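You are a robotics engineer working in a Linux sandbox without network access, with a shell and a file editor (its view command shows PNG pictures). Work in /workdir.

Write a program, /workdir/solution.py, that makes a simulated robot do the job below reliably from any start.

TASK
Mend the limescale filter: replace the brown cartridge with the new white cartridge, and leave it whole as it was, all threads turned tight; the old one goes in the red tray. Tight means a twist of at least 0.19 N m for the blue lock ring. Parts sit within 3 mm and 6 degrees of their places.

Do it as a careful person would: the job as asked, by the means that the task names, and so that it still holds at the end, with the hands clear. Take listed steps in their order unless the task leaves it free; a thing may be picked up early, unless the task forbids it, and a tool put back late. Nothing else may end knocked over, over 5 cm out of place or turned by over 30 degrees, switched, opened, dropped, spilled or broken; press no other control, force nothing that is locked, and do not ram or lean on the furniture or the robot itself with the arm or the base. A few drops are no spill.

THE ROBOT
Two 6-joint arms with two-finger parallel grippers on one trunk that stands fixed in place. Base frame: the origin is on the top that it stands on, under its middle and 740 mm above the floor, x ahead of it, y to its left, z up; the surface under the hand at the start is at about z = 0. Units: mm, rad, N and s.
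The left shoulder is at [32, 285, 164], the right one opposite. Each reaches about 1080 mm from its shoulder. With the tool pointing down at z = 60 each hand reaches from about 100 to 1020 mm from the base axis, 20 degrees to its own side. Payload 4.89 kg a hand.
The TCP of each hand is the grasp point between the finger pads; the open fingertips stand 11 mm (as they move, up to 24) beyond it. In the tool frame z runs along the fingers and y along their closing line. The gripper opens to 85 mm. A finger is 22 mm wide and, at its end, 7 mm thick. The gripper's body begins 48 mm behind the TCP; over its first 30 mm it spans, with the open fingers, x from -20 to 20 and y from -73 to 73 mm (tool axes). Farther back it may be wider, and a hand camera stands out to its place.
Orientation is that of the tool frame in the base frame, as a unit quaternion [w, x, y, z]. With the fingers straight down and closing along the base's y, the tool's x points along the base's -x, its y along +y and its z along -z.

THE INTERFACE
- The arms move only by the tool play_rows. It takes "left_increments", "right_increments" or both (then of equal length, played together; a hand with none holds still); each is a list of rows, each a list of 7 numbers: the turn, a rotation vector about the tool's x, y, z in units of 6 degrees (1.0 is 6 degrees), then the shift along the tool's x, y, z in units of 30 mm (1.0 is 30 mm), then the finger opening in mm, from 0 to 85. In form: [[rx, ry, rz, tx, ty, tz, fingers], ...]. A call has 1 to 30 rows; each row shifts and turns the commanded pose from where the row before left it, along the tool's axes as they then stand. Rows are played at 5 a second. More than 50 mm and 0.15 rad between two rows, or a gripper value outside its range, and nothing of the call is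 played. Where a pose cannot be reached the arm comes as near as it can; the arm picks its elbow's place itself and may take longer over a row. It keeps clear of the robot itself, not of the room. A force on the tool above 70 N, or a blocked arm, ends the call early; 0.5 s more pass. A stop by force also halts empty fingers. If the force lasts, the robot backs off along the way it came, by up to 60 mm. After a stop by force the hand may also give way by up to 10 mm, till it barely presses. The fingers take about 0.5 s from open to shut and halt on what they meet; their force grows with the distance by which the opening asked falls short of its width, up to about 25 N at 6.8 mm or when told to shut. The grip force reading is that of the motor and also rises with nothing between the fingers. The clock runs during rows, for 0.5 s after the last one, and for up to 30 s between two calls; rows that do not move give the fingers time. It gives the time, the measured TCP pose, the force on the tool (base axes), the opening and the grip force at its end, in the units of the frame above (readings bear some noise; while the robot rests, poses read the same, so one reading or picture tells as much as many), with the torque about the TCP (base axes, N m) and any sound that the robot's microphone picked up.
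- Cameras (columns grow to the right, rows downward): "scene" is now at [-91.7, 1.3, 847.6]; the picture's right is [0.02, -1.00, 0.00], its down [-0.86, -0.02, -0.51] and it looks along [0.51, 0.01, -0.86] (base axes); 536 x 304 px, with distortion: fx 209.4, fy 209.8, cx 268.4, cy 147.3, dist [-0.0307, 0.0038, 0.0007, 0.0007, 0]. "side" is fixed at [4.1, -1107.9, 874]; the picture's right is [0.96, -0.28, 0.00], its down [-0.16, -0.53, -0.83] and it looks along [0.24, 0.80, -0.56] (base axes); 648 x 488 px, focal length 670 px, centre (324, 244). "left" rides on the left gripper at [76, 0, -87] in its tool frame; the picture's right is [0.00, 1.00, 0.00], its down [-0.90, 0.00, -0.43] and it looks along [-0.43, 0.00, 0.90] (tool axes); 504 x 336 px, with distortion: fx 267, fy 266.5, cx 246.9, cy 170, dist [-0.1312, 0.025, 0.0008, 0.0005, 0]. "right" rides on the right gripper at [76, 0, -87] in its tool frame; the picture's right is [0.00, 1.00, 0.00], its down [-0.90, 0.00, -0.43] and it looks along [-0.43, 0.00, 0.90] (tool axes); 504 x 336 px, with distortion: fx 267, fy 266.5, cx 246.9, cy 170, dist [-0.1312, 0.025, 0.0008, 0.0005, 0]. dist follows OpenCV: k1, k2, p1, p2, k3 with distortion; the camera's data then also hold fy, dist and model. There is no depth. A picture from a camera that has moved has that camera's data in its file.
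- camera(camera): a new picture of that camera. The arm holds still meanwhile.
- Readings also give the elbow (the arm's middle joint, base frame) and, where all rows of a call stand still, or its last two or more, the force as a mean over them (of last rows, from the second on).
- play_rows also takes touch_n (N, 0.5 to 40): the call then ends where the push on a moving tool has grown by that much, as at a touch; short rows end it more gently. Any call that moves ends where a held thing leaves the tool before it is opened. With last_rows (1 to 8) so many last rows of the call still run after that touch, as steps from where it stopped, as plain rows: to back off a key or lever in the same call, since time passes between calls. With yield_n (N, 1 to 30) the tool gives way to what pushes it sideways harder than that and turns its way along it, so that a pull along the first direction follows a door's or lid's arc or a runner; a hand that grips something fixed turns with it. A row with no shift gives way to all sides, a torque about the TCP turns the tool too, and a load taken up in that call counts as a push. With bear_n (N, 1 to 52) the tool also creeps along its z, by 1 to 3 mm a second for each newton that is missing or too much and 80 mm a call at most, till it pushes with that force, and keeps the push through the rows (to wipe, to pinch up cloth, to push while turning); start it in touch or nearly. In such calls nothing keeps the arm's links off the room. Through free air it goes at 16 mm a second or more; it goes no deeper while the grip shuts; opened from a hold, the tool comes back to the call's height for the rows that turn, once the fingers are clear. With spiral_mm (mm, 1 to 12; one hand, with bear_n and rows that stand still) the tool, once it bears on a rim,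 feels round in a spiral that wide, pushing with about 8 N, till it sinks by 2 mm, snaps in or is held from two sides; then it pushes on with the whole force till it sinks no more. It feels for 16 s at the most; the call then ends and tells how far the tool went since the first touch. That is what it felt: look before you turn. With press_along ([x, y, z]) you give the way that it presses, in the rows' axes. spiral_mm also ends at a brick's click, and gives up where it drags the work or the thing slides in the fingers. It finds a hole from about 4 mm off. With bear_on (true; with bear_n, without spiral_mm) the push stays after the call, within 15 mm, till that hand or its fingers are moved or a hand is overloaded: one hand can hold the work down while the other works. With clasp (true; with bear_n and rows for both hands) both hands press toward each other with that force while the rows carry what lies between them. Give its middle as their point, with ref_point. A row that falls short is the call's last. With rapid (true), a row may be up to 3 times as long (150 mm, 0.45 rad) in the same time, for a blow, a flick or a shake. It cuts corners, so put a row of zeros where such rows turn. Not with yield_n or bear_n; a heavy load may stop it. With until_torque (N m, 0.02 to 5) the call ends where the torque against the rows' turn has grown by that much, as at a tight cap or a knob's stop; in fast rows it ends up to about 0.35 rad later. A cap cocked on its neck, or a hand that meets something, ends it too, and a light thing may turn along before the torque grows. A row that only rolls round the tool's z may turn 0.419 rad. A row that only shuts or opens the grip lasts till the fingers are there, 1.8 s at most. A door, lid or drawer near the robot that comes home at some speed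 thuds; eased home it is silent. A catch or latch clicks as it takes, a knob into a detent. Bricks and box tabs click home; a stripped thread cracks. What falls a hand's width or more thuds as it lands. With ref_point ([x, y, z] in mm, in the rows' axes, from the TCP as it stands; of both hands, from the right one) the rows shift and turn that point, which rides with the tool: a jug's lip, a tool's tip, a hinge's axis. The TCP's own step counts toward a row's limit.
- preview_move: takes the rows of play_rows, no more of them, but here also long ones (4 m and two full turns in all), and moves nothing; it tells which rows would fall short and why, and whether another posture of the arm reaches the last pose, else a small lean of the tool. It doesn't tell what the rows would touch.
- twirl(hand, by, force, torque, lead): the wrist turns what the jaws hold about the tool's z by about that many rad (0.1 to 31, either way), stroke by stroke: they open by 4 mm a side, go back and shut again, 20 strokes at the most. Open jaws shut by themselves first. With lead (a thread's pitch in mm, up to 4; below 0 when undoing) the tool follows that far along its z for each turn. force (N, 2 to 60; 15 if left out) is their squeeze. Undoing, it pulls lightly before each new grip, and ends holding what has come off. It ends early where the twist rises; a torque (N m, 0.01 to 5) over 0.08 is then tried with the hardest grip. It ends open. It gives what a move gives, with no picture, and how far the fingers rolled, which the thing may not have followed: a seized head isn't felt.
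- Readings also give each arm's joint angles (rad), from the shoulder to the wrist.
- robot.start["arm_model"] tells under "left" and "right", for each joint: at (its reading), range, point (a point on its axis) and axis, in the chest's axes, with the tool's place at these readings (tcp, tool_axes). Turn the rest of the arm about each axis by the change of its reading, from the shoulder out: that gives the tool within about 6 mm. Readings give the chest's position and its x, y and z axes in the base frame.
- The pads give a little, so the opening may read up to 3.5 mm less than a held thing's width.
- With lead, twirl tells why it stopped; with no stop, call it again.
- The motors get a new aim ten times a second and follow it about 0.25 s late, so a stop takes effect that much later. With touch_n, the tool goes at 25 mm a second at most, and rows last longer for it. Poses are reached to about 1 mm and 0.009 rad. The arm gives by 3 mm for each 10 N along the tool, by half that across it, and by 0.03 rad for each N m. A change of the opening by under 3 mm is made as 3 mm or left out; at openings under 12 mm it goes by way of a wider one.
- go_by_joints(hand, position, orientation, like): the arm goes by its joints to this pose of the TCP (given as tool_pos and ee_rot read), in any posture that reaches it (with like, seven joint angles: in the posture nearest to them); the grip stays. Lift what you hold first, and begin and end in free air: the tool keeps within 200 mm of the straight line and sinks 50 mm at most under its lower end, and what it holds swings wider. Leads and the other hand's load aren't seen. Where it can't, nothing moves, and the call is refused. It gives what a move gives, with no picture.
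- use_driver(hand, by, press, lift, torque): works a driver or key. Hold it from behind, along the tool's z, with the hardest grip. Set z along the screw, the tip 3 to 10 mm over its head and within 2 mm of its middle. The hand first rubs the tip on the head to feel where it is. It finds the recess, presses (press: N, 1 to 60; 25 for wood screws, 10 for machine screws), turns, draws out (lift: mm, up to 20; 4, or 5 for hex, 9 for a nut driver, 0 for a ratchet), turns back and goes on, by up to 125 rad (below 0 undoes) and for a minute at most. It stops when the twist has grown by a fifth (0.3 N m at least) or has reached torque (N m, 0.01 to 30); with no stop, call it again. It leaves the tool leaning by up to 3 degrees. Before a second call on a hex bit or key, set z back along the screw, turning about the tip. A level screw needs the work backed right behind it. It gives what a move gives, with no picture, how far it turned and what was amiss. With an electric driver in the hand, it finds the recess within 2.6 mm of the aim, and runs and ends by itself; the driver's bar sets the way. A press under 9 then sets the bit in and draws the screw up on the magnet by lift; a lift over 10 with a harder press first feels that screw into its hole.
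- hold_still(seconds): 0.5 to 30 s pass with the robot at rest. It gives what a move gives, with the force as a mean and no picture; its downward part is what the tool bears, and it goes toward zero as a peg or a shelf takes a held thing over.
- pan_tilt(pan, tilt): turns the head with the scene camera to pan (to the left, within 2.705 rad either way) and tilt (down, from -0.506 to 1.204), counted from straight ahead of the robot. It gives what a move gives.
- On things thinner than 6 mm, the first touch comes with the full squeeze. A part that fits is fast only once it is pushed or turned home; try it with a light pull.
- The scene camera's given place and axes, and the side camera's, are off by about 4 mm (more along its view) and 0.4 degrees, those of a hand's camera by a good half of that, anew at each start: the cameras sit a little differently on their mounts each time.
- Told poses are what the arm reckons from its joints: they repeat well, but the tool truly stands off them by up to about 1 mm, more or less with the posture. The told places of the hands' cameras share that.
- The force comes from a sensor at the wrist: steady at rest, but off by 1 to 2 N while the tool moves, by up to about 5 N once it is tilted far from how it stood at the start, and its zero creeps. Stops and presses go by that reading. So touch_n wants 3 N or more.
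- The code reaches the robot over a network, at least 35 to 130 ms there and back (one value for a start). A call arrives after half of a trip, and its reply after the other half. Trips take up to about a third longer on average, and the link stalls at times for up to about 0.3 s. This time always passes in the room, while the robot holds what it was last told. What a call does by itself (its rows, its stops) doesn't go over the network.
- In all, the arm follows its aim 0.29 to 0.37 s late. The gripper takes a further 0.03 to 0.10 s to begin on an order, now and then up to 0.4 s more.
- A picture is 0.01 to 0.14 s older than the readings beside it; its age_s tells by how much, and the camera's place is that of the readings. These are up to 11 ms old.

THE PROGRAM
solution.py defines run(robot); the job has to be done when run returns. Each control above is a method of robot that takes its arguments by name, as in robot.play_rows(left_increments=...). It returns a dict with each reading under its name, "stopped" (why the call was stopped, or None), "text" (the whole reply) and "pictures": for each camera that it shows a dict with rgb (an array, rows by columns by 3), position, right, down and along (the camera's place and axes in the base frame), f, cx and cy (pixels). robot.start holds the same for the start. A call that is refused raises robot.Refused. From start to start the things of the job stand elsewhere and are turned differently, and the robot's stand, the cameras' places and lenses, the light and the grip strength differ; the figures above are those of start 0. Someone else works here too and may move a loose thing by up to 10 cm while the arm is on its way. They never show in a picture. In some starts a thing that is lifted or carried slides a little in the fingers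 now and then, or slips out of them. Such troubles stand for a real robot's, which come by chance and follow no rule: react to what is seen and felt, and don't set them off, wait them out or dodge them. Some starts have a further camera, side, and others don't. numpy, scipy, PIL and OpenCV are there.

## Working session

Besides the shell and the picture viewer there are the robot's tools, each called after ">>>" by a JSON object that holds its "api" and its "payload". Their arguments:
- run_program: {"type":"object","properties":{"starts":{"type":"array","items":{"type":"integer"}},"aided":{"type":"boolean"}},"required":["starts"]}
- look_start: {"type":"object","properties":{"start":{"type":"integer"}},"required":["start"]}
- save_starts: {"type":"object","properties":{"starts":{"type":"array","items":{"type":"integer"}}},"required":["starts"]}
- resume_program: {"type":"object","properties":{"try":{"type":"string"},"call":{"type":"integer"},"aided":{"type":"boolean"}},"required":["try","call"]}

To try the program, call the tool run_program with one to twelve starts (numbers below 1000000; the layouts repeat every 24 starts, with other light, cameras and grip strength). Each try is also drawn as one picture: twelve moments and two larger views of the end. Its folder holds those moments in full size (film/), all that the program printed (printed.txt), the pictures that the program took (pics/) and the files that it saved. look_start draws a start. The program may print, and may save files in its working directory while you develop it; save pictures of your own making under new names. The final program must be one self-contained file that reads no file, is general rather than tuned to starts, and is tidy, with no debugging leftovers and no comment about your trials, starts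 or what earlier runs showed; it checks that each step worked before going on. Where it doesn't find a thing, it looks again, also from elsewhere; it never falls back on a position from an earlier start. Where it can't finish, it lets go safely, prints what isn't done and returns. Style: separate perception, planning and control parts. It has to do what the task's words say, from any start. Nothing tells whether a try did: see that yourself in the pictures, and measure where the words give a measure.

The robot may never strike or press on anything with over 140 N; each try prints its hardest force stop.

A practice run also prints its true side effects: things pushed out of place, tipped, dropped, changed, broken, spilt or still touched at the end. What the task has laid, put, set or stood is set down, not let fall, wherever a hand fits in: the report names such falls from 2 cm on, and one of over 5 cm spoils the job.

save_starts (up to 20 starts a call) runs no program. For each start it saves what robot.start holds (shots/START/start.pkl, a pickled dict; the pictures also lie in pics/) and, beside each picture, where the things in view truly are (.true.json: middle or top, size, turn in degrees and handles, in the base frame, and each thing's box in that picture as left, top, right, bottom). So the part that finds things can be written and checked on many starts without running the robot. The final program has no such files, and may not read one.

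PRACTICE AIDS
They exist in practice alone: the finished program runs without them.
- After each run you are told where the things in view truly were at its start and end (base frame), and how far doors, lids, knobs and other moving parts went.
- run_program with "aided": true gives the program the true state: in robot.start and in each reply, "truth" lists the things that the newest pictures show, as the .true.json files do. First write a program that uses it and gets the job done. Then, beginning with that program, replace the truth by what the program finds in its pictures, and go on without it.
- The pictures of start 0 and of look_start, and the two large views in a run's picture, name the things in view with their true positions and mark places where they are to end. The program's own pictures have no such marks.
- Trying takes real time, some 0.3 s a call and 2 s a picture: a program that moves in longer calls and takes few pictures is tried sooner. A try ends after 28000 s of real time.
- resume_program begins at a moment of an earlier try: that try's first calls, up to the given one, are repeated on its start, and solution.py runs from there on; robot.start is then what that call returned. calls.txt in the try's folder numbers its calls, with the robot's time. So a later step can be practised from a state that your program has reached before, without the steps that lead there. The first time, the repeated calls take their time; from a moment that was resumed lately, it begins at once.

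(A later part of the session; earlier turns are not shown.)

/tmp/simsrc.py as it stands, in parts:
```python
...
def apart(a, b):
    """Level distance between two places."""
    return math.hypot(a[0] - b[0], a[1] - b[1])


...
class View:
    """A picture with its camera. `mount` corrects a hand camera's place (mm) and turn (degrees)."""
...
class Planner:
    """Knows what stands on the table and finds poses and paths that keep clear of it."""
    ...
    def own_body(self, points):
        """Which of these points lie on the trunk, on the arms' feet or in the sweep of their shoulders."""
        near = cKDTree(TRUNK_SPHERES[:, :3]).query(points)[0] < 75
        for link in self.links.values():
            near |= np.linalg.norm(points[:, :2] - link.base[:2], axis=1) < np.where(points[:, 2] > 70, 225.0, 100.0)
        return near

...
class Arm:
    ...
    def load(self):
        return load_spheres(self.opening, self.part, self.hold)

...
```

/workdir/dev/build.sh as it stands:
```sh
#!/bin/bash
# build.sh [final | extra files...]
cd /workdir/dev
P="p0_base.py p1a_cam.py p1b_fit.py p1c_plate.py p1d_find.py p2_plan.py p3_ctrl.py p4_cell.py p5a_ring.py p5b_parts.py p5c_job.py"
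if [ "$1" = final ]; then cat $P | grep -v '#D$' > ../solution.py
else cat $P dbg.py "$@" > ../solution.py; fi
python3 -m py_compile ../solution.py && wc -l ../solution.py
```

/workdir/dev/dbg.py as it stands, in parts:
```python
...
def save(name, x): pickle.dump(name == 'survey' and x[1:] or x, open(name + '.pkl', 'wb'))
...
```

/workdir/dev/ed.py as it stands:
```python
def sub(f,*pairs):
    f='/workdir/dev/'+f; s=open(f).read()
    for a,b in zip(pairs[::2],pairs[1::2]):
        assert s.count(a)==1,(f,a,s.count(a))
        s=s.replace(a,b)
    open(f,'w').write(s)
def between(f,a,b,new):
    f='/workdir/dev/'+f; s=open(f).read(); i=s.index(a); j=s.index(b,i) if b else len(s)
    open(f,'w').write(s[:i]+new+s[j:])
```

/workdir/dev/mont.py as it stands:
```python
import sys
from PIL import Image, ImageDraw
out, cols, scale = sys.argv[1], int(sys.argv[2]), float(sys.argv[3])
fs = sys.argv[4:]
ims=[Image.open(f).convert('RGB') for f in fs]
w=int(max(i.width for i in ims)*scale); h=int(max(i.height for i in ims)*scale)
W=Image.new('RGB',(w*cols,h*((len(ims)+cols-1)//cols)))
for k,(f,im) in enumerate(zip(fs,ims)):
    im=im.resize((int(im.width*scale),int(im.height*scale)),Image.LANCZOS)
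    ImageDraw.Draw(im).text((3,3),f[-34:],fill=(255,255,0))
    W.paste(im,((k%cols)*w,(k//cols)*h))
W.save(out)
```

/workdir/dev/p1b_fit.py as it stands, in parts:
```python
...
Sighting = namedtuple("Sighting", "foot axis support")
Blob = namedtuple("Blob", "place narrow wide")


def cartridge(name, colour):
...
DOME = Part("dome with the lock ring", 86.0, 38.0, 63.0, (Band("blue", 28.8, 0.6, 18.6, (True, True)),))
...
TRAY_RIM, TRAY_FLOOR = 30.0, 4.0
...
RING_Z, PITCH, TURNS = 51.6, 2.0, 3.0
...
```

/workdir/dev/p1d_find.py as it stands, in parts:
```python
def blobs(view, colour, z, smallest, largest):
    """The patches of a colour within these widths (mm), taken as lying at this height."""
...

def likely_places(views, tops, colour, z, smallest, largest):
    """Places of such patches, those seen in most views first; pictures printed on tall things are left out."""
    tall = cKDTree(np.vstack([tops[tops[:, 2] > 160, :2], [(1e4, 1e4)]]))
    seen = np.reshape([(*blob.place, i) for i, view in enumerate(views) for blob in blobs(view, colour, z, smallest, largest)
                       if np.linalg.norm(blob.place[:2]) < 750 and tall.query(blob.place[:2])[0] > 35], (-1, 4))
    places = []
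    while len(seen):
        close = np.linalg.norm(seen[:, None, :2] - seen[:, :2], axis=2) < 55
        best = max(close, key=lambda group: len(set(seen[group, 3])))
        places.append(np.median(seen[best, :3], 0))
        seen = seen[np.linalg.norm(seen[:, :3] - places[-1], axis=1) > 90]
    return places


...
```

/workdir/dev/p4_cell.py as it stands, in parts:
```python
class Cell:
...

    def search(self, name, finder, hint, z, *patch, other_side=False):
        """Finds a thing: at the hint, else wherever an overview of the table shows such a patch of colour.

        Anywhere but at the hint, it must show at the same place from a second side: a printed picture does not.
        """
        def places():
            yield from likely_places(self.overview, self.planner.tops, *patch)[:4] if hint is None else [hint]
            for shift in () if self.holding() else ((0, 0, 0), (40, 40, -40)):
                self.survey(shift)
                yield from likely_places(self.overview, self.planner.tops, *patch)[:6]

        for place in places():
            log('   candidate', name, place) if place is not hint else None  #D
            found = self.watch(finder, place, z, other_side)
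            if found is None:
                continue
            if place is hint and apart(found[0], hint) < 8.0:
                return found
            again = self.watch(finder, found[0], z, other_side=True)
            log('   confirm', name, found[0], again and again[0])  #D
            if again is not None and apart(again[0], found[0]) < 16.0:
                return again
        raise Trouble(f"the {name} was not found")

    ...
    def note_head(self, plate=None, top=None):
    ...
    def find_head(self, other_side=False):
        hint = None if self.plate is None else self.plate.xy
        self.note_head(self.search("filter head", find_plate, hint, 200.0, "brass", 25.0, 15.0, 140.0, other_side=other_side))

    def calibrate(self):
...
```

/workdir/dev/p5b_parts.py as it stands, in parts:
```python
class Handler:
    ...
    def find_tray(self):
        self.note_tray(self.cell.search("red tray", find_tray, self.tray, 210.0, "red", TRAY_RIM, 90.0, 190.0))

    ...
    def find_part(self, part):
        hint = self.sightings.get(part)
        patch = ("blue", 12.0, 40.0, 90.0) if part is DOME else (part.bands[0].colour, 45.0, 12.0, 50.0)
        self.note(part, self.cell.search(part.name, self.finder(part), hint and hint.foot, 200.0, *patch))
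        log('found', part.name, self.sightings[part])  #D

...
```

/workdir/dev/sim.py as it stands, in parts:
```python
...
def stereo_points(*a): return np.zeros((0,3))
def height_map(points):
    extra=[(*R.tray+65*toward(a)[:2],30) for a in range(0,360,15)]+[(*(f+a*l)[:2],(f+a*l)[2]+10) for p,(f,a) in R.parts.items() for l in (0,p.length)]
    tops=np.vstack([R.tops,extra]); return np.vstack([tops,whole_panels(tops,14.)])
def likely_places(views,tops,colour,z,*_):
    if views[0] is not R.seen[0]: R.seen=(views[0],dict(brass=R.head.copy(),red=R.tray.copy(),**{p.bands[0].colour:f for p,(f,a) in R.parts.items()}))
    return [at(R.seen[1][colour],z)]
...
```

>>> {"api": "run_program", "payload": {"starts": [4800,4801,4802,4803,4804,4805,4806,4807,4808,4809,4810,4811]}}

```text
start 4800: the program ran to its end; ended at 842 s after 570 calls; force stops 0; side effects: none; picture: runs/034_start4800/film.png
truly, at the start (base frame, mm): limescale filter head middle [227.0, -33.0, 29.0], turned -127.0 degrees; white cartridge middle [229.0, 181.0, 46.0], turned -122.0 degrees; clear filter dome middle [227.0, -33.0, 85.0], turned -127.0 degrees; blue lock ring middle [227.0, -33.0, 52.0], turned -127.0 degrees; brown cartridge middle [227.0, -33.0, 80.0], turned -127.0 degrees; scale scrap top [277.0, -233.0, 4.0], turned -75.0 degrees; limescale filter leaflet middle [550.0, -278.0, 133.0], turned -75.0 degrees; blue pyjama top middle [549.0, 418.0, 23.0], its own corners (two of the hem, then the upper outer ends) [[460.0, 398.0, 2.0], [530.0, 339.0, 15.0], [604.0, 330.0, 11.0], [514.0, 519.0, 1.0]], the middle of its top edge [656.0, 384.0, 14.0], 24% lying open; cartridge stand middle [276.0, 214.0, 10.0], turned -93.0 degrees
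truly, at the end (base frame, mm): limescale filter head middle [228.0, -36.0, 29.0], turned -127.0 degrees; white cartridge middle [228.0, -36.0, 80.0], turned -123.0 degrees; clear filter dome middle [227.0, -36.0, 85.0], turned -128.0 degrees; blue lock ring middle [228.0, -36.0, 52.0], turned -68.0 degrees; brown cartridge middle [277.0, -232.0, 42.0], turned -127.0 degrees; scale scrap top [277.0, -233.0, 4.0], turned -75.0 degrees; muddy handkerchief middle [-253.0, -782.0, 21.0], its own corners [[-133.0, -702.0, 21.0], [-326.0, -662.0, 21.0], [-367.0, -857.0, 21.0], [-174.0, -897.0, 21.0]], 100% lying open
The lock ring is home, tightened with 0.34 N m.
Done.

start 4801: the program ran to its end; ended at 726 s after 535 calls; force stops 0; side effects: none; picture: runs/034_start4801/film.png
truly, at the start (base frame, mm): limescale filter head middle [277.0, 5.0, 29.0], turned -86.0 degrees; white cartridge middle [248.0, 211.0, 46.0], turned -2.0 degrees; clear filter dome middle [277.0, 5.0, 85.0], turned -86.0 degrees; blue lock ring middle [277.0, 5.0, 52.0], turned -86.0 degrees; brown cartridge middle [277.0, 5.0, 80.0], turned -86.0 degrees; scale scrap top [237.0, -218.0, 4.0], turned -75.0 degrees; blue pyjama top middle [499.0, 418.0, 23.0], its own corners (two of the hem, then the upper outer ends) [[410.0, 398.0, 2.0], [480.0, 339.0, 15.0], [554.0, 330.0, 11.0], [464.0, 519.0, 1.0]], the middle of its top edge [606.0, 384.0, 14.0], 24% lying open; limescale filter leaflet middle [495.0, -370.0, 133.0], turned -81.0 degrees
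truly, at the end (base frame, mm): limescale filter head middle [277.0, 5.0, 29.0], turned -87.0 degrees; white cartridge middle [277.0, 4.0, 80.0], turned -3.0 degrees; clear filter dome middle [278.0, 4.0, 85.0], turned -89.0 degrees; blue lock ring middle [277.0, 5.0, 52.0], turned -55.0 degrees; brown cartridge middle [237.0, -218.0, 42.0], turned -87.0 degrees; scale scrap top [237.0, -218.0, 4.0], turned -75.0 degrees; muddy handkerchief middle [-303.0, -782.0, 21.0], its own corners [[-183.0, -702.0, 21.0], [-376.0, -662.0, 21.0], [-417.0, -857.0, 21.0], [-224.0, -897.0, 21.0]], 100% lying open
The lock ring is home, tightened with 0.60 N m.
Done.

start 4802: the program ran to its end; ended at 1110 s after 764 calls; force stops 0; side effects: none; picture: runs/034_start4802/film.png
truly, at the start (base frame, mm): limescale filter head middle [244.0, 21.0, 29.0], turned -117.0 degrees; white cartridge middle [185.0, 265.0, 14.0], turned 147.0 degrees; clear filter dome middle [244.0, 21.0, 85.0], turned -117.0 degrees; blue lock ring middle [244.0, 21.0, 52.0], turned -117.0 degrees; brown cartridge middle [244.0, 21.0, 80.0], turned -117.0 degrees; scale scrap top [92.0, -193.0, 4.0], turned -121.0 degrees; blue pyjama top middle [399.0, 418.0, 23.0], its own corners (two of the hem, then the upper outer ends) [[310.0, 398.0, 2.0], [380.0, 339.0, 15.0], [454.0, 330.0, 11.0], [364.0, 519.0, 1.0]], the middle of its top edge [506.0, 384.0, 14.0], 24% lying open; limescale filter leaflet middle [416.0, -358.0, 133.0], turned -90.0 degrees
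truly, at the end (base frame, mm): limescale filter head middle [246.0, 23.0, 29.0], turned -118.0 degrees; white cartridge middle [245.0, 23.0, 80.0], turned -75.0 degrees; clear filter dome middle [246.0, 23.0, 85.0], turned -112.0 degrees; blue lock ring middle [246.0, 23.0, 52.0], turned -64.0 degrees; brown cartridge middle [91.0, -194.0, 42.0], turned -118.0 degrees; scale scrap top [92.0, -193.0, 4.0], turned -121.0 degrees; muddy handkerchief middle [-403.0, -782.0, 21.0], its own corners [[-283.0, -702.0, 21.0], [-476.0, -662.0, 21.0], [-517.0, -857.0, 21.0], [-324.0, -897.0, 21.0]], 100% lying open; damp guest towel middle [-48.0, -822.0, 35.0], its own corners [[43.0, -791.0, 23.0], [-56.0, -736.0, 23.0], [-206.0, -914.0, 23.0], [49.0, -928.0, 24.0]], 49% lying open
The lock ring is home, tightened with 0.59 N m.
Done.

start 4803: the program ran to its end; ended at 786 s after 532 calls; force stops 0; side effects: none; picture: runs/034_start4803/film.png
truly, at the start (base frame, mm): limescale filter head middle [174.0, 39.0, 29.0], turned -67.0 degrees; white cartridge middle [220.0, 312.0, 14.0], turned 27.0 degrees; clear filter dome middle [174.0, 39.0, 85.0], turned -67.0 degrees; blue lock ring middle [174.0, 39.0, 52.0], turned -67.0 degrees; brown cartridge middle [174.0, 39.0, 80.0], turned -67.0 degrees; scale scrap top [275.0, -156.0, 4.0], turned -60.0 degrees; blue pyjama top middle [499.0, 468.0, 23.0], its own corners (two of the hem, then the upper outer ends) [[410.0, 448.0, 2.0], [480.0, 389.0, 15.0], [554.0, 380.0, 11.0], [464.0, 569.0, 1.0]], the middle of its top edge [606.0, 434.0, 14.0], 24% lying open; limescale filter leaflet middle [542.0, -322.0, 133.0], turned -96.0 degrees; red tray middle [275.0, -156.0, 15.0], turned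 -60.0 degrees; cartridge stand middle [237.0, 221.0, 10.0], turned -61.0 degrees
truly, at the end (base frame, mm): limescale filter head middle [173.0, 39.0, 29.0], turned -68.0 degrees; white cartridge middle [173.0, 39.0, 80.0], turned 44.0 degrees; clear filter dome middle [173.0, 39.0, 85.0], turned -63.0 degrees; blue lock ring middle [173.0, 39.0, 52.0], turned 25.0 degrees; brown cartridge middle [275.0, -157.0, 42.0], turned -65.0 degrees; scale scrap top [275.0, -156.0, 4.0], turned -60.0 degrees; muddy handkerchief middle [-303.0, -732.0, 21.0], its own corners [[-183.0, -652.0, 21.0], [-376.0, -612.0, 21.0], [-417.0, -807.0, 21.0], [-224.0, -847.0, 21.0]], 100% lying open
The lock ring is home, tightened with 0.85 N m.
Done.

start 4804: the program ran to its end; ended at 778 s after 546 calls; force stops 0; side effects: none; picture: runs/034_start4804/film.png
truly, at the start (base frame, mm): limescale filter head middle [396.0, -114.0, 29.0], turned -14.0 degrees; white cartridge middle [262.0, 186.0, 46.0], turned 66.0 degrees; clear filter dome middle [396.0, -114.0, 85.0], turned -14.0 degrees; blue lock ring middle [396.0, -114.0, 52.0], turned -14.0 degrees; brown cartridge middle [396.0, -114.0, 80.0], turned -14.0 degrees; scale scrap top [287.0, -302.0, 4.0], turned -93.0 degrees; limescale filter leaflet middle [612.0, -382.0, 133.0], turned -90.0 degrees; blue pyjama top middle [549.0, 368.0, 23.0], its own corners (two of the hem, then the upper outer ends) [[460.0, 348.0, 2.0], [530.0, 289.0, 15.0], [604.0, 280.0, 11.0], [513.0, 469.0, 1.0]], the middle of its top edge [656.0, 335.0, 14.0], 24% lying open; red tray middle [287.0, -302.0, 15.0], turned -93.0 degrees
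truly, at the end (base frame, mm): limescale filter head middle [398.0, -113.0, 29.0], turned -12.0 degrees; white cartridge middle [397.0, -113.0, 80.0], turned 65.0 degrees; clear filter dome middle [397.0, -113.0, 85.0], turned -11.0 degrees; blue lock ring middle [398.0, -113.0, 52.0], turned 39.0 degrees; brown cartridge middle [286.0, -301.0, 42.0], turned -11.0 degrees; scale scrap top [287.0, -302.0, 4.0], turned -93.0 degrees; muddy handkerchief middle [-252.0, -832.0, 21.0], its own corners [[-133.0, -752.0, 21.0], [-326.0, -712.0, 21.0], [-367.0, -907.0, 21.0], [-174.0, -947.0, 21.0]], 100% lying open
The lock ring is home, tightened with 0.65 N m.
Done.

start 4805: the program ran to its end; ended at 854 s after 602 calls; force stops 0; side effects: none; picture: runs/034_start4805/film.png
truly, at the start (base frame, mm): limescale filter head middle [291.0, -64.0, 29.0], turned -177.0 degrees; white cartridge middle [214.0, 171.0, 46.0], turned 166.0 degrees; clear filter dome middle [291.0, -64.0, 85.0], turned -177.0 degrees; blue lock ring middle [291.0, -64.0, 52.0], turned -177.0 degrees; brown cartridge middle [291.0, -64.0, 80.0], turned -177.0 degrees; scale scrap top [201.0, -274.0, 4.0], turned -56.0 degrees; limescale filter leaflet middle [509.0, -349.0, 133.0], turned -91.0 degrees; blue pyjama top middle [449.0, 368.0, 23.0], its own corners (two of the hem, then the upper outer ends) [[360.0, 348.0, 2.0], [430.0, 289.0, 15.0], [504.0, 280.0, 11.0], [413.0, 469.0, 1.0]], the middle of its top edge [556.0, 335.0, 14.0], 24% lying open
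truly, at the end (base frame, mm): limescale filter head middle [292.0, -61.0, 29.0], turned -179.0 degrees; white cartridge middle [292.0, -61.0, 80.0], turned 164.0 degrees; clear filter dome middle [292.0, -62.0, 85.0], turned -178.0 degrees; blue lock ring middle [292.0, -61.0, 52.0], turned -109.0 degrees; brown cartridge middle [201.0, -274.0, 42.0], turned -177.0 degrees; scale scrap top [201.0, -274.0, 4.0], turned -56.0 degrees; muddy handkerchief middle [-352.0, -832.0, 21.0], its own corners [[-233.0, -752.0, 21.0], [-426.0, -712.0, 21.0], [-467.0, -907.0, 21.0], [-274.0, -947.0, 21.0]], 100% lying open
The lock ring is home, tightened with 0.36 N m.
Done.

start 4806: the program ran to its end; ended at 785 s after 536 calls; force stops 0; side effects: none; picture: runs/034_start4806/film.png
truly, at the start (base frame, mm): limescale filter head middle [251.0, 40.0, 29.0], turned -117.0 degrees; white cartridge middle [384.0, 296.0, 14.0], turned -24.0 degrees; clear filter dome middle [251.0, 40.0, 85.0], turned -117.0 degrees; blue lock ring middle [251.0, 40.0, 52.0], turned -117.0 degrees; brown cartridge middle [251.0, 40.0, 80.0], turned -117.0 degrees; scale scrap top [360.0, -305.0, 4.0], turned -85.0 degrees; limescale filter leaflet middle [611.0, -327.0, 133.0], turned -75.0 degrees; blue pyjama top middle [598.0, 418.0, 23.0], its own corners (two of the hem, then the upper outer ends) [[510.0, 398.0, 2.0], [580.0, 339.0, 15.0], [654.0, 330.0, 11.0], [563.0, 519.0, 1.0]], the middle of its top edge [706.0, 385.0, 14.0], 24% lying open; cartridge stand middle [314.0, 217.0, 10.0], turned -98.0 degrees; red tray middle [360.0, -305.0, 15.0], turned -85.0 degrees
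truly, at the end (base frame, mm): limescale filter head middle [252.0, 38.0, 29.0], turned -117.0 degrees; white cartridge middle [252.0, 38.0, 80.0], turned 87.0 degrees; clear filter dome middle [252.0, 38.0, 85.0], turned -121.0 degrees; blue lock ring middle [252.0, 38.0, 52.0], turned -64.0 degrees; brown cartridge middle [360.0, -305.0, 42.0], turned -116.0 degrees; scale scrap top [360.0, -305.0, 4.0], turned -85.0 degrees; muddy handkerchief middle [-202.0, -782.0, 21.0], its own corners [[-83.0, -702.0, 21.0], [-276.0, -662.0, 21.0], [-317.0, -857.0, 21.0], [-124.0, -897.0, 21.0]], 100% lying open
The lock ring is home, tightened with 0.71 N m.
Done.

start 4807: the program ran to its end; ended at 908 s after 690 calls; force stops 0; side effects: none; picture: runs/034_start4807/film.png
truly, at the start (base frame, mm): limescale filter head middle [226.0, 48.0, 29.0], turned -141.0 degrees; white cartridge middle [263.0, 204.0, 46.0], turned -146.0 degrees; clear filter dome middle [226.0, 48.0, 85.0], turned -141.0 degrees; blue lock ring middle [226.0, 48.0, 52.0], turned -141.0 degrees; brown cartridge middle [226.0, 48.0, 80.0], turned -141.0 degrees; scale scrap top [354.0, -249.0, 4.0], turned -116.0 degrees; blue pyjama top middle [599.0, 418.0, 23.0], its own corners (two of the hem, then the upper outer ends) [[510.0, 398.0, 2.0], [580.0, 339.0, 15.0], [654.0, 330.0, 11.0], [564.0, 519.0, 1.0]], the middle of its top edge [706.0, 384.0, 14.0], 24% lying open; limescale filter leaflet middle [631.0, -352.0, 133.0], turned -86.0 degrees; red tray middle [354.0, -249.0, 15.0], turned -116.0 degrees; cartridge stand middle [294.0, 212.0, 10.0], turned -68.0 degrees
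truly, at the end (base frame, mm): limescale filter head middle [225.0, 48.0, 29.0], turned -141.0 degrees; white cartridge middle [224.0, 49.0, 80.0], turned -145.0 degrees; clear filter dome middle [224.0, 48.0, 85.0], turned -142.0 degrees; blue lock ring middle [225.0, 48.0, 52.0], turned -85.0 degrees; brown cartridge middle [355.0, -248.0, 42.0], turned -112.0 degrees; scale scrap top [354.0, -249.0, 4.0], turned -116.0 degrees; muddy handkerchief middle [-203.0, -782.0, 21.0], its own corners [[-83.0, -702.0, 21.0], [-276.0, -662.0, 21.0], [-317.0, -857.0, 21.0], [-124.0, -897.0, 21.0]], 100% lying open
The lock ring is home, tightened with 0.38 N m.
Done.

start 4808: the program ran to its end; ended at 794 s after 535 calls; force stops 0; side effects: none; picture: runs/034_start4808/film.png
truly, at the start (base frame, mm): limescale filter head middle [263.0, 20.0, 29.0], turned -96.0 degrees; white cartridge middle [350.0, 274.0, 14.0], turned -15.0 degrees; clear filter dome middle [263.0, 20.0, 85.0], turned -96.0 degrees; blue lock ring middle [263.0, 20.0, 52.0], turned -96.0 degrees; brown cartridge middle [263.0, 20.0, 80.0], turned -96.0 degrees; scale scrap top [375.0, -283.0, 4.0], turned -62.0 degrees; limescale filter leaflet middle [632.0, -310.0, 133.0], turned -97.0 degrees; blue pyjama top middle [598.0, 418.0, 23.0], its own corners (two of the hem, then the upper outer ends) [[510.0, 398.0, 2.0], [580.0, 339.0, 15.0], [654.0, 330.0, 11.0], [563.0, 519.0, 1.0]], the middle of its top edge [706.0, 385.0, 14.0], 24% lying open; cartridge stand middle [303.0, 168.0, 10.0], turned -76.0 degrees; red tray middle [375.0, -283.0, 15.0], turned -62.0 degrees
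truly, at the end (base frame, mm): limescale filter head middle [263.0, 21.0, 29.0], turned -98.0 degrees; white cartridge middle [262.0, 21.0, 80.0], turned 13.0 degrees; clear filter dome middle [262.0, 21.0, 85.0], turned -99.0 degrees; blue lock ring middle [263.0, 21.0, 52.0], turned -36.0 degrees; brown cartridge middle [374.0, -283.0, 42.0], turned -96.0 degrees; scale scrap top [375.0, -283.0, 4.0], turned -62.0 degrees; muddy handkerchief middle [-202.0, -782.0, 21.0], its own corners [[-83.0, -702.0, 21.0], [-276.0, -662.0, 21.0], [-317.0, -857.0, 21.0], [-124.0, -897.0, 21.0]], 100% lying open
The lock ring is home, tightened with 0.50 N m.
Done.

start 4809: the simulator could not run this start; take another

start 4810: the program ran to its end; ended at 820 s after 557 calls; force stops 0; side effects: none; picture: runs/034_start4810/film.png
truly, at the start (base frame, mm): limescale filter head middle [270.0, 8.0, 29.0], turned -36.0 degrees; white cartridge middle [294.0, 229.0, 46.0], turned -50.0 degrees; clear filter dome middle [270.0, 8.0, 85.0], turned -36.0 degrees; blue lock ring middle [270.0, 8.0, 52.0], turned -36.0 degrees; brown cartridge middle [270.0, 8.0, 80.0], turned -36.0 degrees; scale scrap top [317.0, -269.0, 4.0], turned -107.0 degrees; limescale filter leaflet middle [564.0, -365.0, 133.0], turned -78.0 degrees; blue pyjama top middle [549.0, 368.0, 23.0], its own corners (two of the hem, then the upper outer ends) [[460.0, 348.0, 2.0], [530.0, 289.0, 15.0], [604.0, 280.0, 11.0], [514.0, 469.0, 1.0]], the middle of its top edge [656.0, 334.0, 14.0], 24% lying open; red tray middle [317.0, -269.0, 15.0], turned -107.0 degrees; cartridge stand middle [252.0, 196.0, 10.0], turned -93.0 degrees
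truly, at the end (base frame, mm): limescale filter head middle [269.0, 8.0, 29.0], turned -37.0 degrees; white cartridge middle [269.0, 8.0, 80.0], turned -52.0 degrees; clear filter dome middle [269.0, 8.0, 85.0], turned -35.0 degrees; blue lock ring middle [269.0, 8.0, 52.0], turned 1.0 degrees; brown cartridge middle [317.0, -270.0, 42.0], turned -35.0 degrees; scale scrap top [317.0, -269.0, 4.0], turned -107.0 degrees; muddy handkerchief middle [-253.0, -832.0, 21.0], its own corners [[-133.0, -752.0, 21.0], [-326.0, -712.0, 21.0], [-367.0, -907.0, 21.0], [-174.0, -947.0, 21.0]], 100% lying open
The lock ring is home, tightened with 0.49 N m.
Done.

start 4811: the program ran to its end; ended at 764 s after 511 calls; force stops 0; side effects: none; picture: runs/034_start4811/film.png
truly, at the start (base frame, mm): limescale filter head middle [452.0, -92.0, 29.0], turned -123.0 degrees; white cartridge middle [369.0, 252.0, 38.0], turned -57.0 degrees; clear filter dome middle [452.0, -92.0, 85.0], turned -123.0 degrees; blue lock ring middle [452.0, -92.0, 52.0], turned -123.0 degrees; brown cartridge middle [452.0, -92.0, 80.0], turned -123.0 degrees; scale scrap top [281.0, -264.0, 4.0], turned -98.0 degrees; limescale filter leaflet middle [644.0, -373.0, 133.0], turned -89.0 degrees; red tray middle [281.0, -264.0, 15.0], turned -98.0 degrees; cartridge stand middle [280.0, 204.0, 10.0], turned -122.0 degrees; blue pyjama top middle [598.0, 418.0, 23.0], its own corners (two of the hem, then the upper outer ends) [[510.0, 398.0, 2.0], [580.0, 339.0, 15.0], [654.0, 330.0, 11.0], [563.0, 519.0, 1.0]], the middle of its top edge [706.0, 385.0, 14.0], 24% lying open
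truly, at the end (base frame, mm): limescale filter head middle [454.0, -91.0, 29.0], turned -122.0 degrees; white cartridge middle [454.0, -91.0, 80.0], turned -57.0 degrees; clear filter dome middle [454.0, -92.0, 85.0], turned -123.0 degrees; blue lock ring middle [454.0, -91.0, 52.0], turned -56.0 degrees; brown cartridge middle [281.0, -264.0, 42.0], turned -122.0 degrees; scale scrap top [281.0, -264.0, 4.0], turned -98.0 degrees; muddy handkerchief middle [-202.0, -782.0, 21.0], its own corners [[-83.0, -702.0, 21.0], [-276.0, -662.0, 21.0], [-317.0, -857.0, 21.0], [-124.0, -897.0, 21.0]], 100% lying open
The lock ring is home, tightened with 0.43 N m.
Done.
```

```bash
cd /workdir; ls runs/034_start4809 2>&1; for s in 4802 4807; do ls runs/034_start$s/pics | grep png | sed 's/.png//; s/_left/L/; s/_right/R/; s/_scene/S/' | tr '\n' ' '; echo; done; df -h . | tail -1; free -m | head -2
```

```text
ls: cannot access 'runs/034_start4809': No such file or directory
000L 000R 000S 000_side 016S 022R 027R 031R 037R 043R 048R 054R 060R 063R 078L 081L 087L 091L 094L 097L 103L 106L 109L 115L 130R 136R 141R 147R 152R 167L 172L 178L 190R 196R 201R 208S 215R 218R 221R 226R 232R 237R 242R 247R 252R 265L 268L 273L 279L 284L 287L 292L 297L 302L 308L 311L 316L 321L 327L 330L 335L 338L 341L 344L 347L 353L 359L 496L 506L 511L 521L 531L 537L 540L 548L 562R 565R 569R 574R 579R 584R 590R 595R 605R 613R 618R 631R 634R 642R 647R 660R 665R 671R 815R 
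000L 000R 000S 000_side 018S 026R 032R 037R 044R 049R 055R 061R 064R 070R 083L 088L 092L 098L 103L 106L 110L 113L 116L 122L 125L 131L 136L 142L 145L 148L 154L 158L 161L 164L 167L 174L 283L 292L 296L 304L 312L 317L 322L 331L 334L 342L 348L 356L 361L 370L 375L 388L 391L 395L 737L 
/dev/vda        252G  2.7G   79G   4% /
               total        used        free      shared  buff/cache   available
Mem:            3984         273        3774          13         120        3711
```

```bash
cd /workdir/runs/034_start4802/pics; python3 ../../../dev/mont.py /tmp/m.png 4 0.7 109_left.png 115_left.png 130_right.png 141_right.png 167_left.png 190_right.png 302_left.png 308_left.png 311_left.png 316_left.png 321_left.png 327_left.png; cd ../../034_start4807; awk '$1>=375{printf "%s", substr($4,1,1)}' calls.txt; echo
```

```text
hhhpphhhphhppphhhpphhhphhppphhhpphhhphhppphhhpphhhphhppphhhpphhhphhppphhhpphhhphhppphhhpphhhphhppphhhpphhhphhppphhhpphhhphhppphhhpphhhphhppphhhpphhhphhppphhhpphhhphhppphhhpphhhphhppphhhpphhhphhppphhhpphhhphhppphhhpphhhphhppphhhpphhhphhppphhhpphhhphhppppphhpppppppppppppppphhhpphhhhhppppppppppppphhhpphhhpppphpcpppphp
```

View /tmp/m.png

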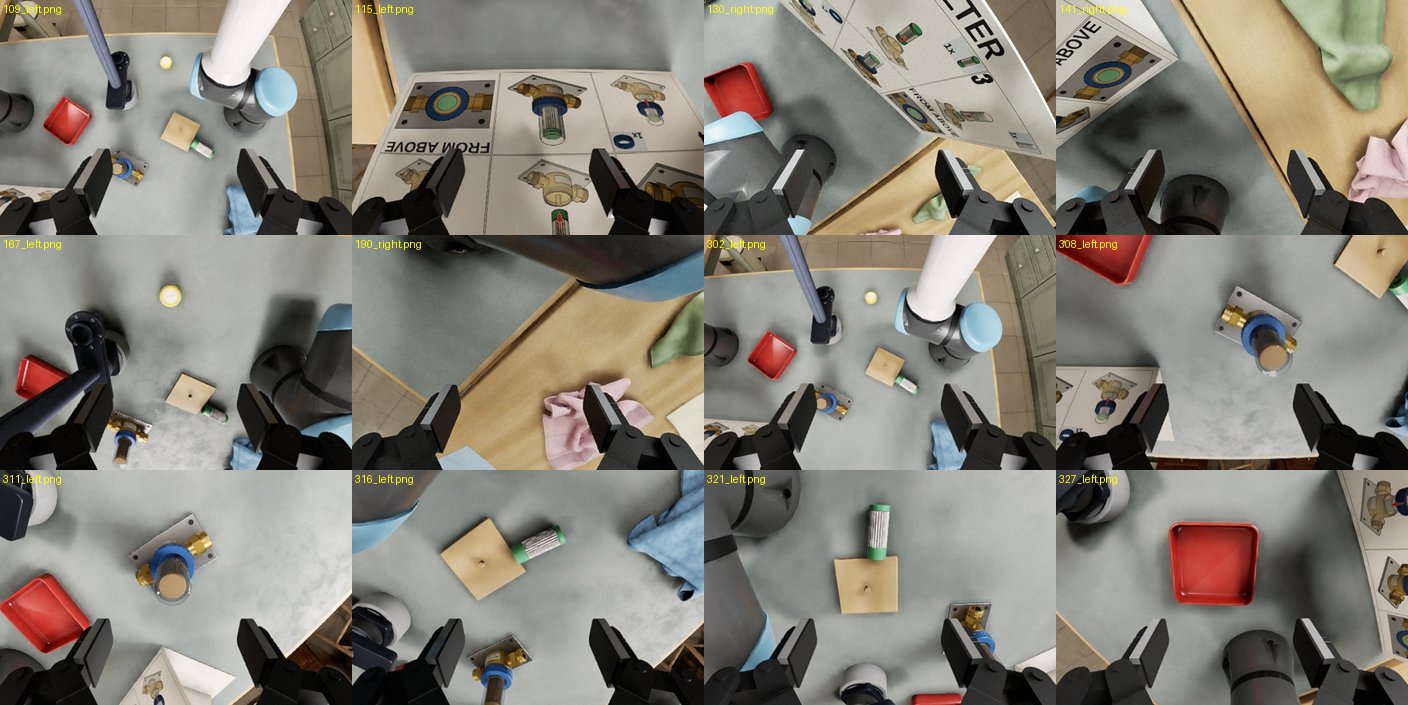

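```bash
cd /workdir/dev; cat > t_rank0.py <<'E'
import sys,json,pickle,glob,os
from PIL import Image
P="p0_base p1a_cam p1b_fit p1c_plate p1d_find p2_plan".split()
exec('\n'.join(l for f in P for l in open('/workdir/dev/%s.py'%f).read().split('\n') if not l.endswith('#D'))); np.set_printoptions(precision=0,suppress=True,linewidth=200)
def V(f,**k):
    j=json.load(open(f[:-3]+'json')); j['rgb']=np.array(Image.open(f).convert('RGB')); return View(j,**k)
def truth(k):
    T={}
    for f in glob.glob('/workdir/shots/%d/pics/*.true.json'%k):
        j=json.load(open(f))
        for t in (j if isinstance(j,list) else j.get('things',[])): T[t['name']]=t
    return T
def cases():
    for d in sorted(glob.glob('/workdir/runs/03[014-9]_start*')+glob.glob('/workdir/runs/029_start*')):
        n=int(d.split('start')[1]); fs=[f for f in sorted(glob.glob(d+'/pics/*.png')) if '/000_' not in f][:19]
        ov=[V(fs[0],open_fingers=False)]+[V(f) for i,f in enumerate(fs[1:]) if i%3<2]
        if not os.path.exists(d+'/tops.npy'):
            pl=Planner(pickle.load(open('/workdir/shots/%d/start.pkl'%(n%24),'rb')))
            pts=np.vstack([stereo_points(V(fs[i]),[V(fs[i+1]),V(fs[i+2])]) for i in range(1,19,3)]); np.save(d+'/tops.npy',height_map(pts[~pl.own_body(pts)]))
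        yield n,ov,np.load(d+'/tops.npy'),truth(n%24)
E
cat > t_rank.py <<'E'
exec(open('/workdir/dev/t_rank0.py').read())
out=[]
for n,ov,tops,T in cases():
    r=[]
    for name,patch in (('limescale filter head',('brass',25,15,140)),('white cartridge',('green',45,12,50)),('scale scrap',('red',30,90,190))):
        t=T[name].get('centre') or T[name].get('top'); ps=likely_places(ov,tops,*patch)
        r.append(next((i for i,p in enumerate(ps) if apart(p,t)<90),-1))
    out.append('%d:%s'%(n,','.join(map(str,r))))
print(' '.join(out))
E
timeout 570 python3 t_rank.py
```

```text
Traceback (most recent call last):
  File "/workdir/dev/t_rank.py", line 6, in <module>
    t=T[name].get('centre') or T[name].get('top'); ps=likely_places(ov,tops,*patch)
      ~^^^^^^
KeyError: 'scale scrap'
```

```bash
cd /workdir/dev; sed -i "s/t=T\[name\].get('centre') or T\[name\].get('top')/t=T.get(name) or T.get('red tray'); t=t.get('centre') or t.get('top')/" t_rank.py; timeout 570 python3 t_rank.py
```

```text
Traceback (most recent call last):
  File "/workdir/dev/t_rank.py", line 6, in <module>
    t=T.get(name) or T.get('red tray'); t=t.get('centre') or t.get('top'); ps=likely_places(ov,tops,*patch)
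                                          ^^^^^
AttributeError: 'NoneType' object has no attribute 'get'
```

```bash
cd /workdir/dev; sed -i "s/or T.get('red tray');/or T.get('red tray') or dict(top=list(likely_places(ov,tops,*patch)[0]));/" t_rank.py; timeout 575 python3 t_rank.py
```

```text
101:0,0,0 103:0,0,0 108:0,0,0 110:1,0,0 240:0,0,0 241:0,0,0 242:1,0,0 243:0,0,0 244:0,0,0 245:0,0,0 246:1,0,0 247:0,0,0 248:2,0,0 249:0,0,0 250:0,0,0 251:0,0,0 252:0,0,0 253:0,0,0 254:1,0,0 255:1,0,0 256:0,0,0 257:0,0,0 258:0,0,0 259:0,0,0 260:0,0,0 261:0,0,0 262:0,0,0 263:0,0,0 4800:0,0,0 4801:0,0,0 4802:4,0,0 4803:0,0,0 4804:0,0,0 4805:1,0,0 4806:0,0,0 4807:0,0,0 4808:1,0,0 4810:0,0,0 4811:0,0,0
```

```bash
cd /workdir/dev; python3 - <<'E'
from ed import *
sub('p1b_fit.py','''Blob = namedtuple("Blob", "place narrow wide")
''','''Blob = namedtuple("Blob", "place narrow wide")
Patch = namedtuple("Patch", "colour z smallest largest")
''')
sub('p1d_find.py','''def likely_places(views, tops, colour, z, smallest, largest):
    """Places of such patches, those seen in most views first; pictures printed on tall things are left out."""
''','''def likely_places(views, tops, patches):
    """Places that show these patches, those that do so most often first; pictures printed on tall things are left out."""
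''','''    seen = np.reshape([(*blob.place, i) for i, view in enumerate(views) for blob in blobs(view, colour, z, smallest, largest)
''','''    seen = np.reshape([(*blob.place, i) for i, (view, patch) in enumerate(itertools.product(views, patches))
                       for blob in blobs(view, *patch)
''')
sub('p4_cell.py','hint, z, *patch, other_side=False):','hint, z, patches, other_side=False):','shows such a patch of colour.','shows these patches of colour.',
'likely_places(self.overview, self.planner.tops, *patch)[:4] if','likely_places(self.overview, self.planner.tops, patches)[:6] if','self.planner.tops, *patch)[:6]','self.planner.tops, patches)[:6]',
'''        self.note_head(self.search("filter head", find_plate, hint, 200.0, "brass", 25.0, 15.0, 140.0, other_side=other_side))
''','''        patches = [Patch("brass", 25.0, 15.0, 140.0), Patch("blue", RING_Z, 35.0, 90.0)]
        self.note_head(self.search("filter head", find_plate, hint, 200.0, patches, other_side))
''')
sub('p5b_parts.py','210.0, "red", TRAY_RIM, 90.0, 190.0))','210.0, [Patch("red", TRAY_RIM, 90.0, 190.0)]))',
'patch = ("blue", 12.0, 40.0, 90.0) if part is DOME else (part','patch = Patch("blue", 12.0, 40.0, 90.0) if part is DOME else Patch(part','200.0, *patch))','200.0, [patch]))')
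sub('sim.py','def likely_places(views,tops,colour,z,*_):\n','def likely_places(views,tops,patches):\n    colour,z=patches[0][:2]\n')
E
cat > t_rank.py <<'E'
exec(open('/workdir/dev/t_rank0.py').read())
out=[]
def votes(ov,patches,p): return sum(any(apart(b.place,p)<55 for b in blobs(v,*q)) for v in ov for q in patches)
for n,ov,tops,T in cases():
    patches=[('brass',25,15,140),('blue',RING_Z,35,90)]; t=T['limescale filter head']['centre']; ps=likely_places(ov,tops,patches)
    i=next((i for i,p in enumerate(ps) if apart(p,t)<90),-1)
    out.append('%d:%d(%.0fmm %d/%d)'%(n,i,apart(ps[i],t),votes(ov,patches,ps[0]),votes(ov,patches,ps[1])))
print(' '.join(out))
E
timeout 575 python3 t_rank.py
```

```text
101:0(2mm 13/8) 103:0(29mm 17/7) 108:0(5mm 19/9) 110:0(22mm 11/9) 240:0(6mm 16/8) 241:0(3mm 14/7) 242:0(6mm 17/10) 243:0(1mm 18/9) 244:0(10mm 15/4) 245:0(7mm 15/8) 246:0(4mm 15/6) 247:0(33mm 18/6) 248:0(2mm 13/8) 249:0(6mm 18/8) 250:0(40mm 15/6) 251:0(18mm 18/5) 252:0(2mm 19/9) 253:0(2mm 18/12) 254:0(2mm 11/9) 255:0(6mm 12/5) 256:0(16mm 18/8) 257:0(2mm 18/9) 258:0(11mm 17/5) 259:0(5mm 14/8) 260:0(5mm 17/8) 261:0(4mm 18/9) 262:0(6mm 18/9) 263:0(9mm 18/9) 4800:0(10mm 18/8) 4801:0(12mm 10/6) 4802:0(8mm 15/8) 4803:0(26mm 18/9) 4804:0(4mm 18/5) 4805:0(5mm 13/9) 4806:0(1mm 16/5) 4807:0(23mm 18/5) 4808:0(2mm 14/8) 4810:0(0mm 15/7) 4811:0(25mm 18/4)
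```

```bash
cd /workdir/dev; ./build.sh final; python3 lint.py; FAR=1 OMP_NUM_THREADS=1 python3 sim.py 2000 2010 0.15 0.02 | tail -1; cp ../solution.py solution_v035.py
```

```text
2020 ../solution.py
undefined set()
unused []
attrs {'append'}
long []
bad 0
```

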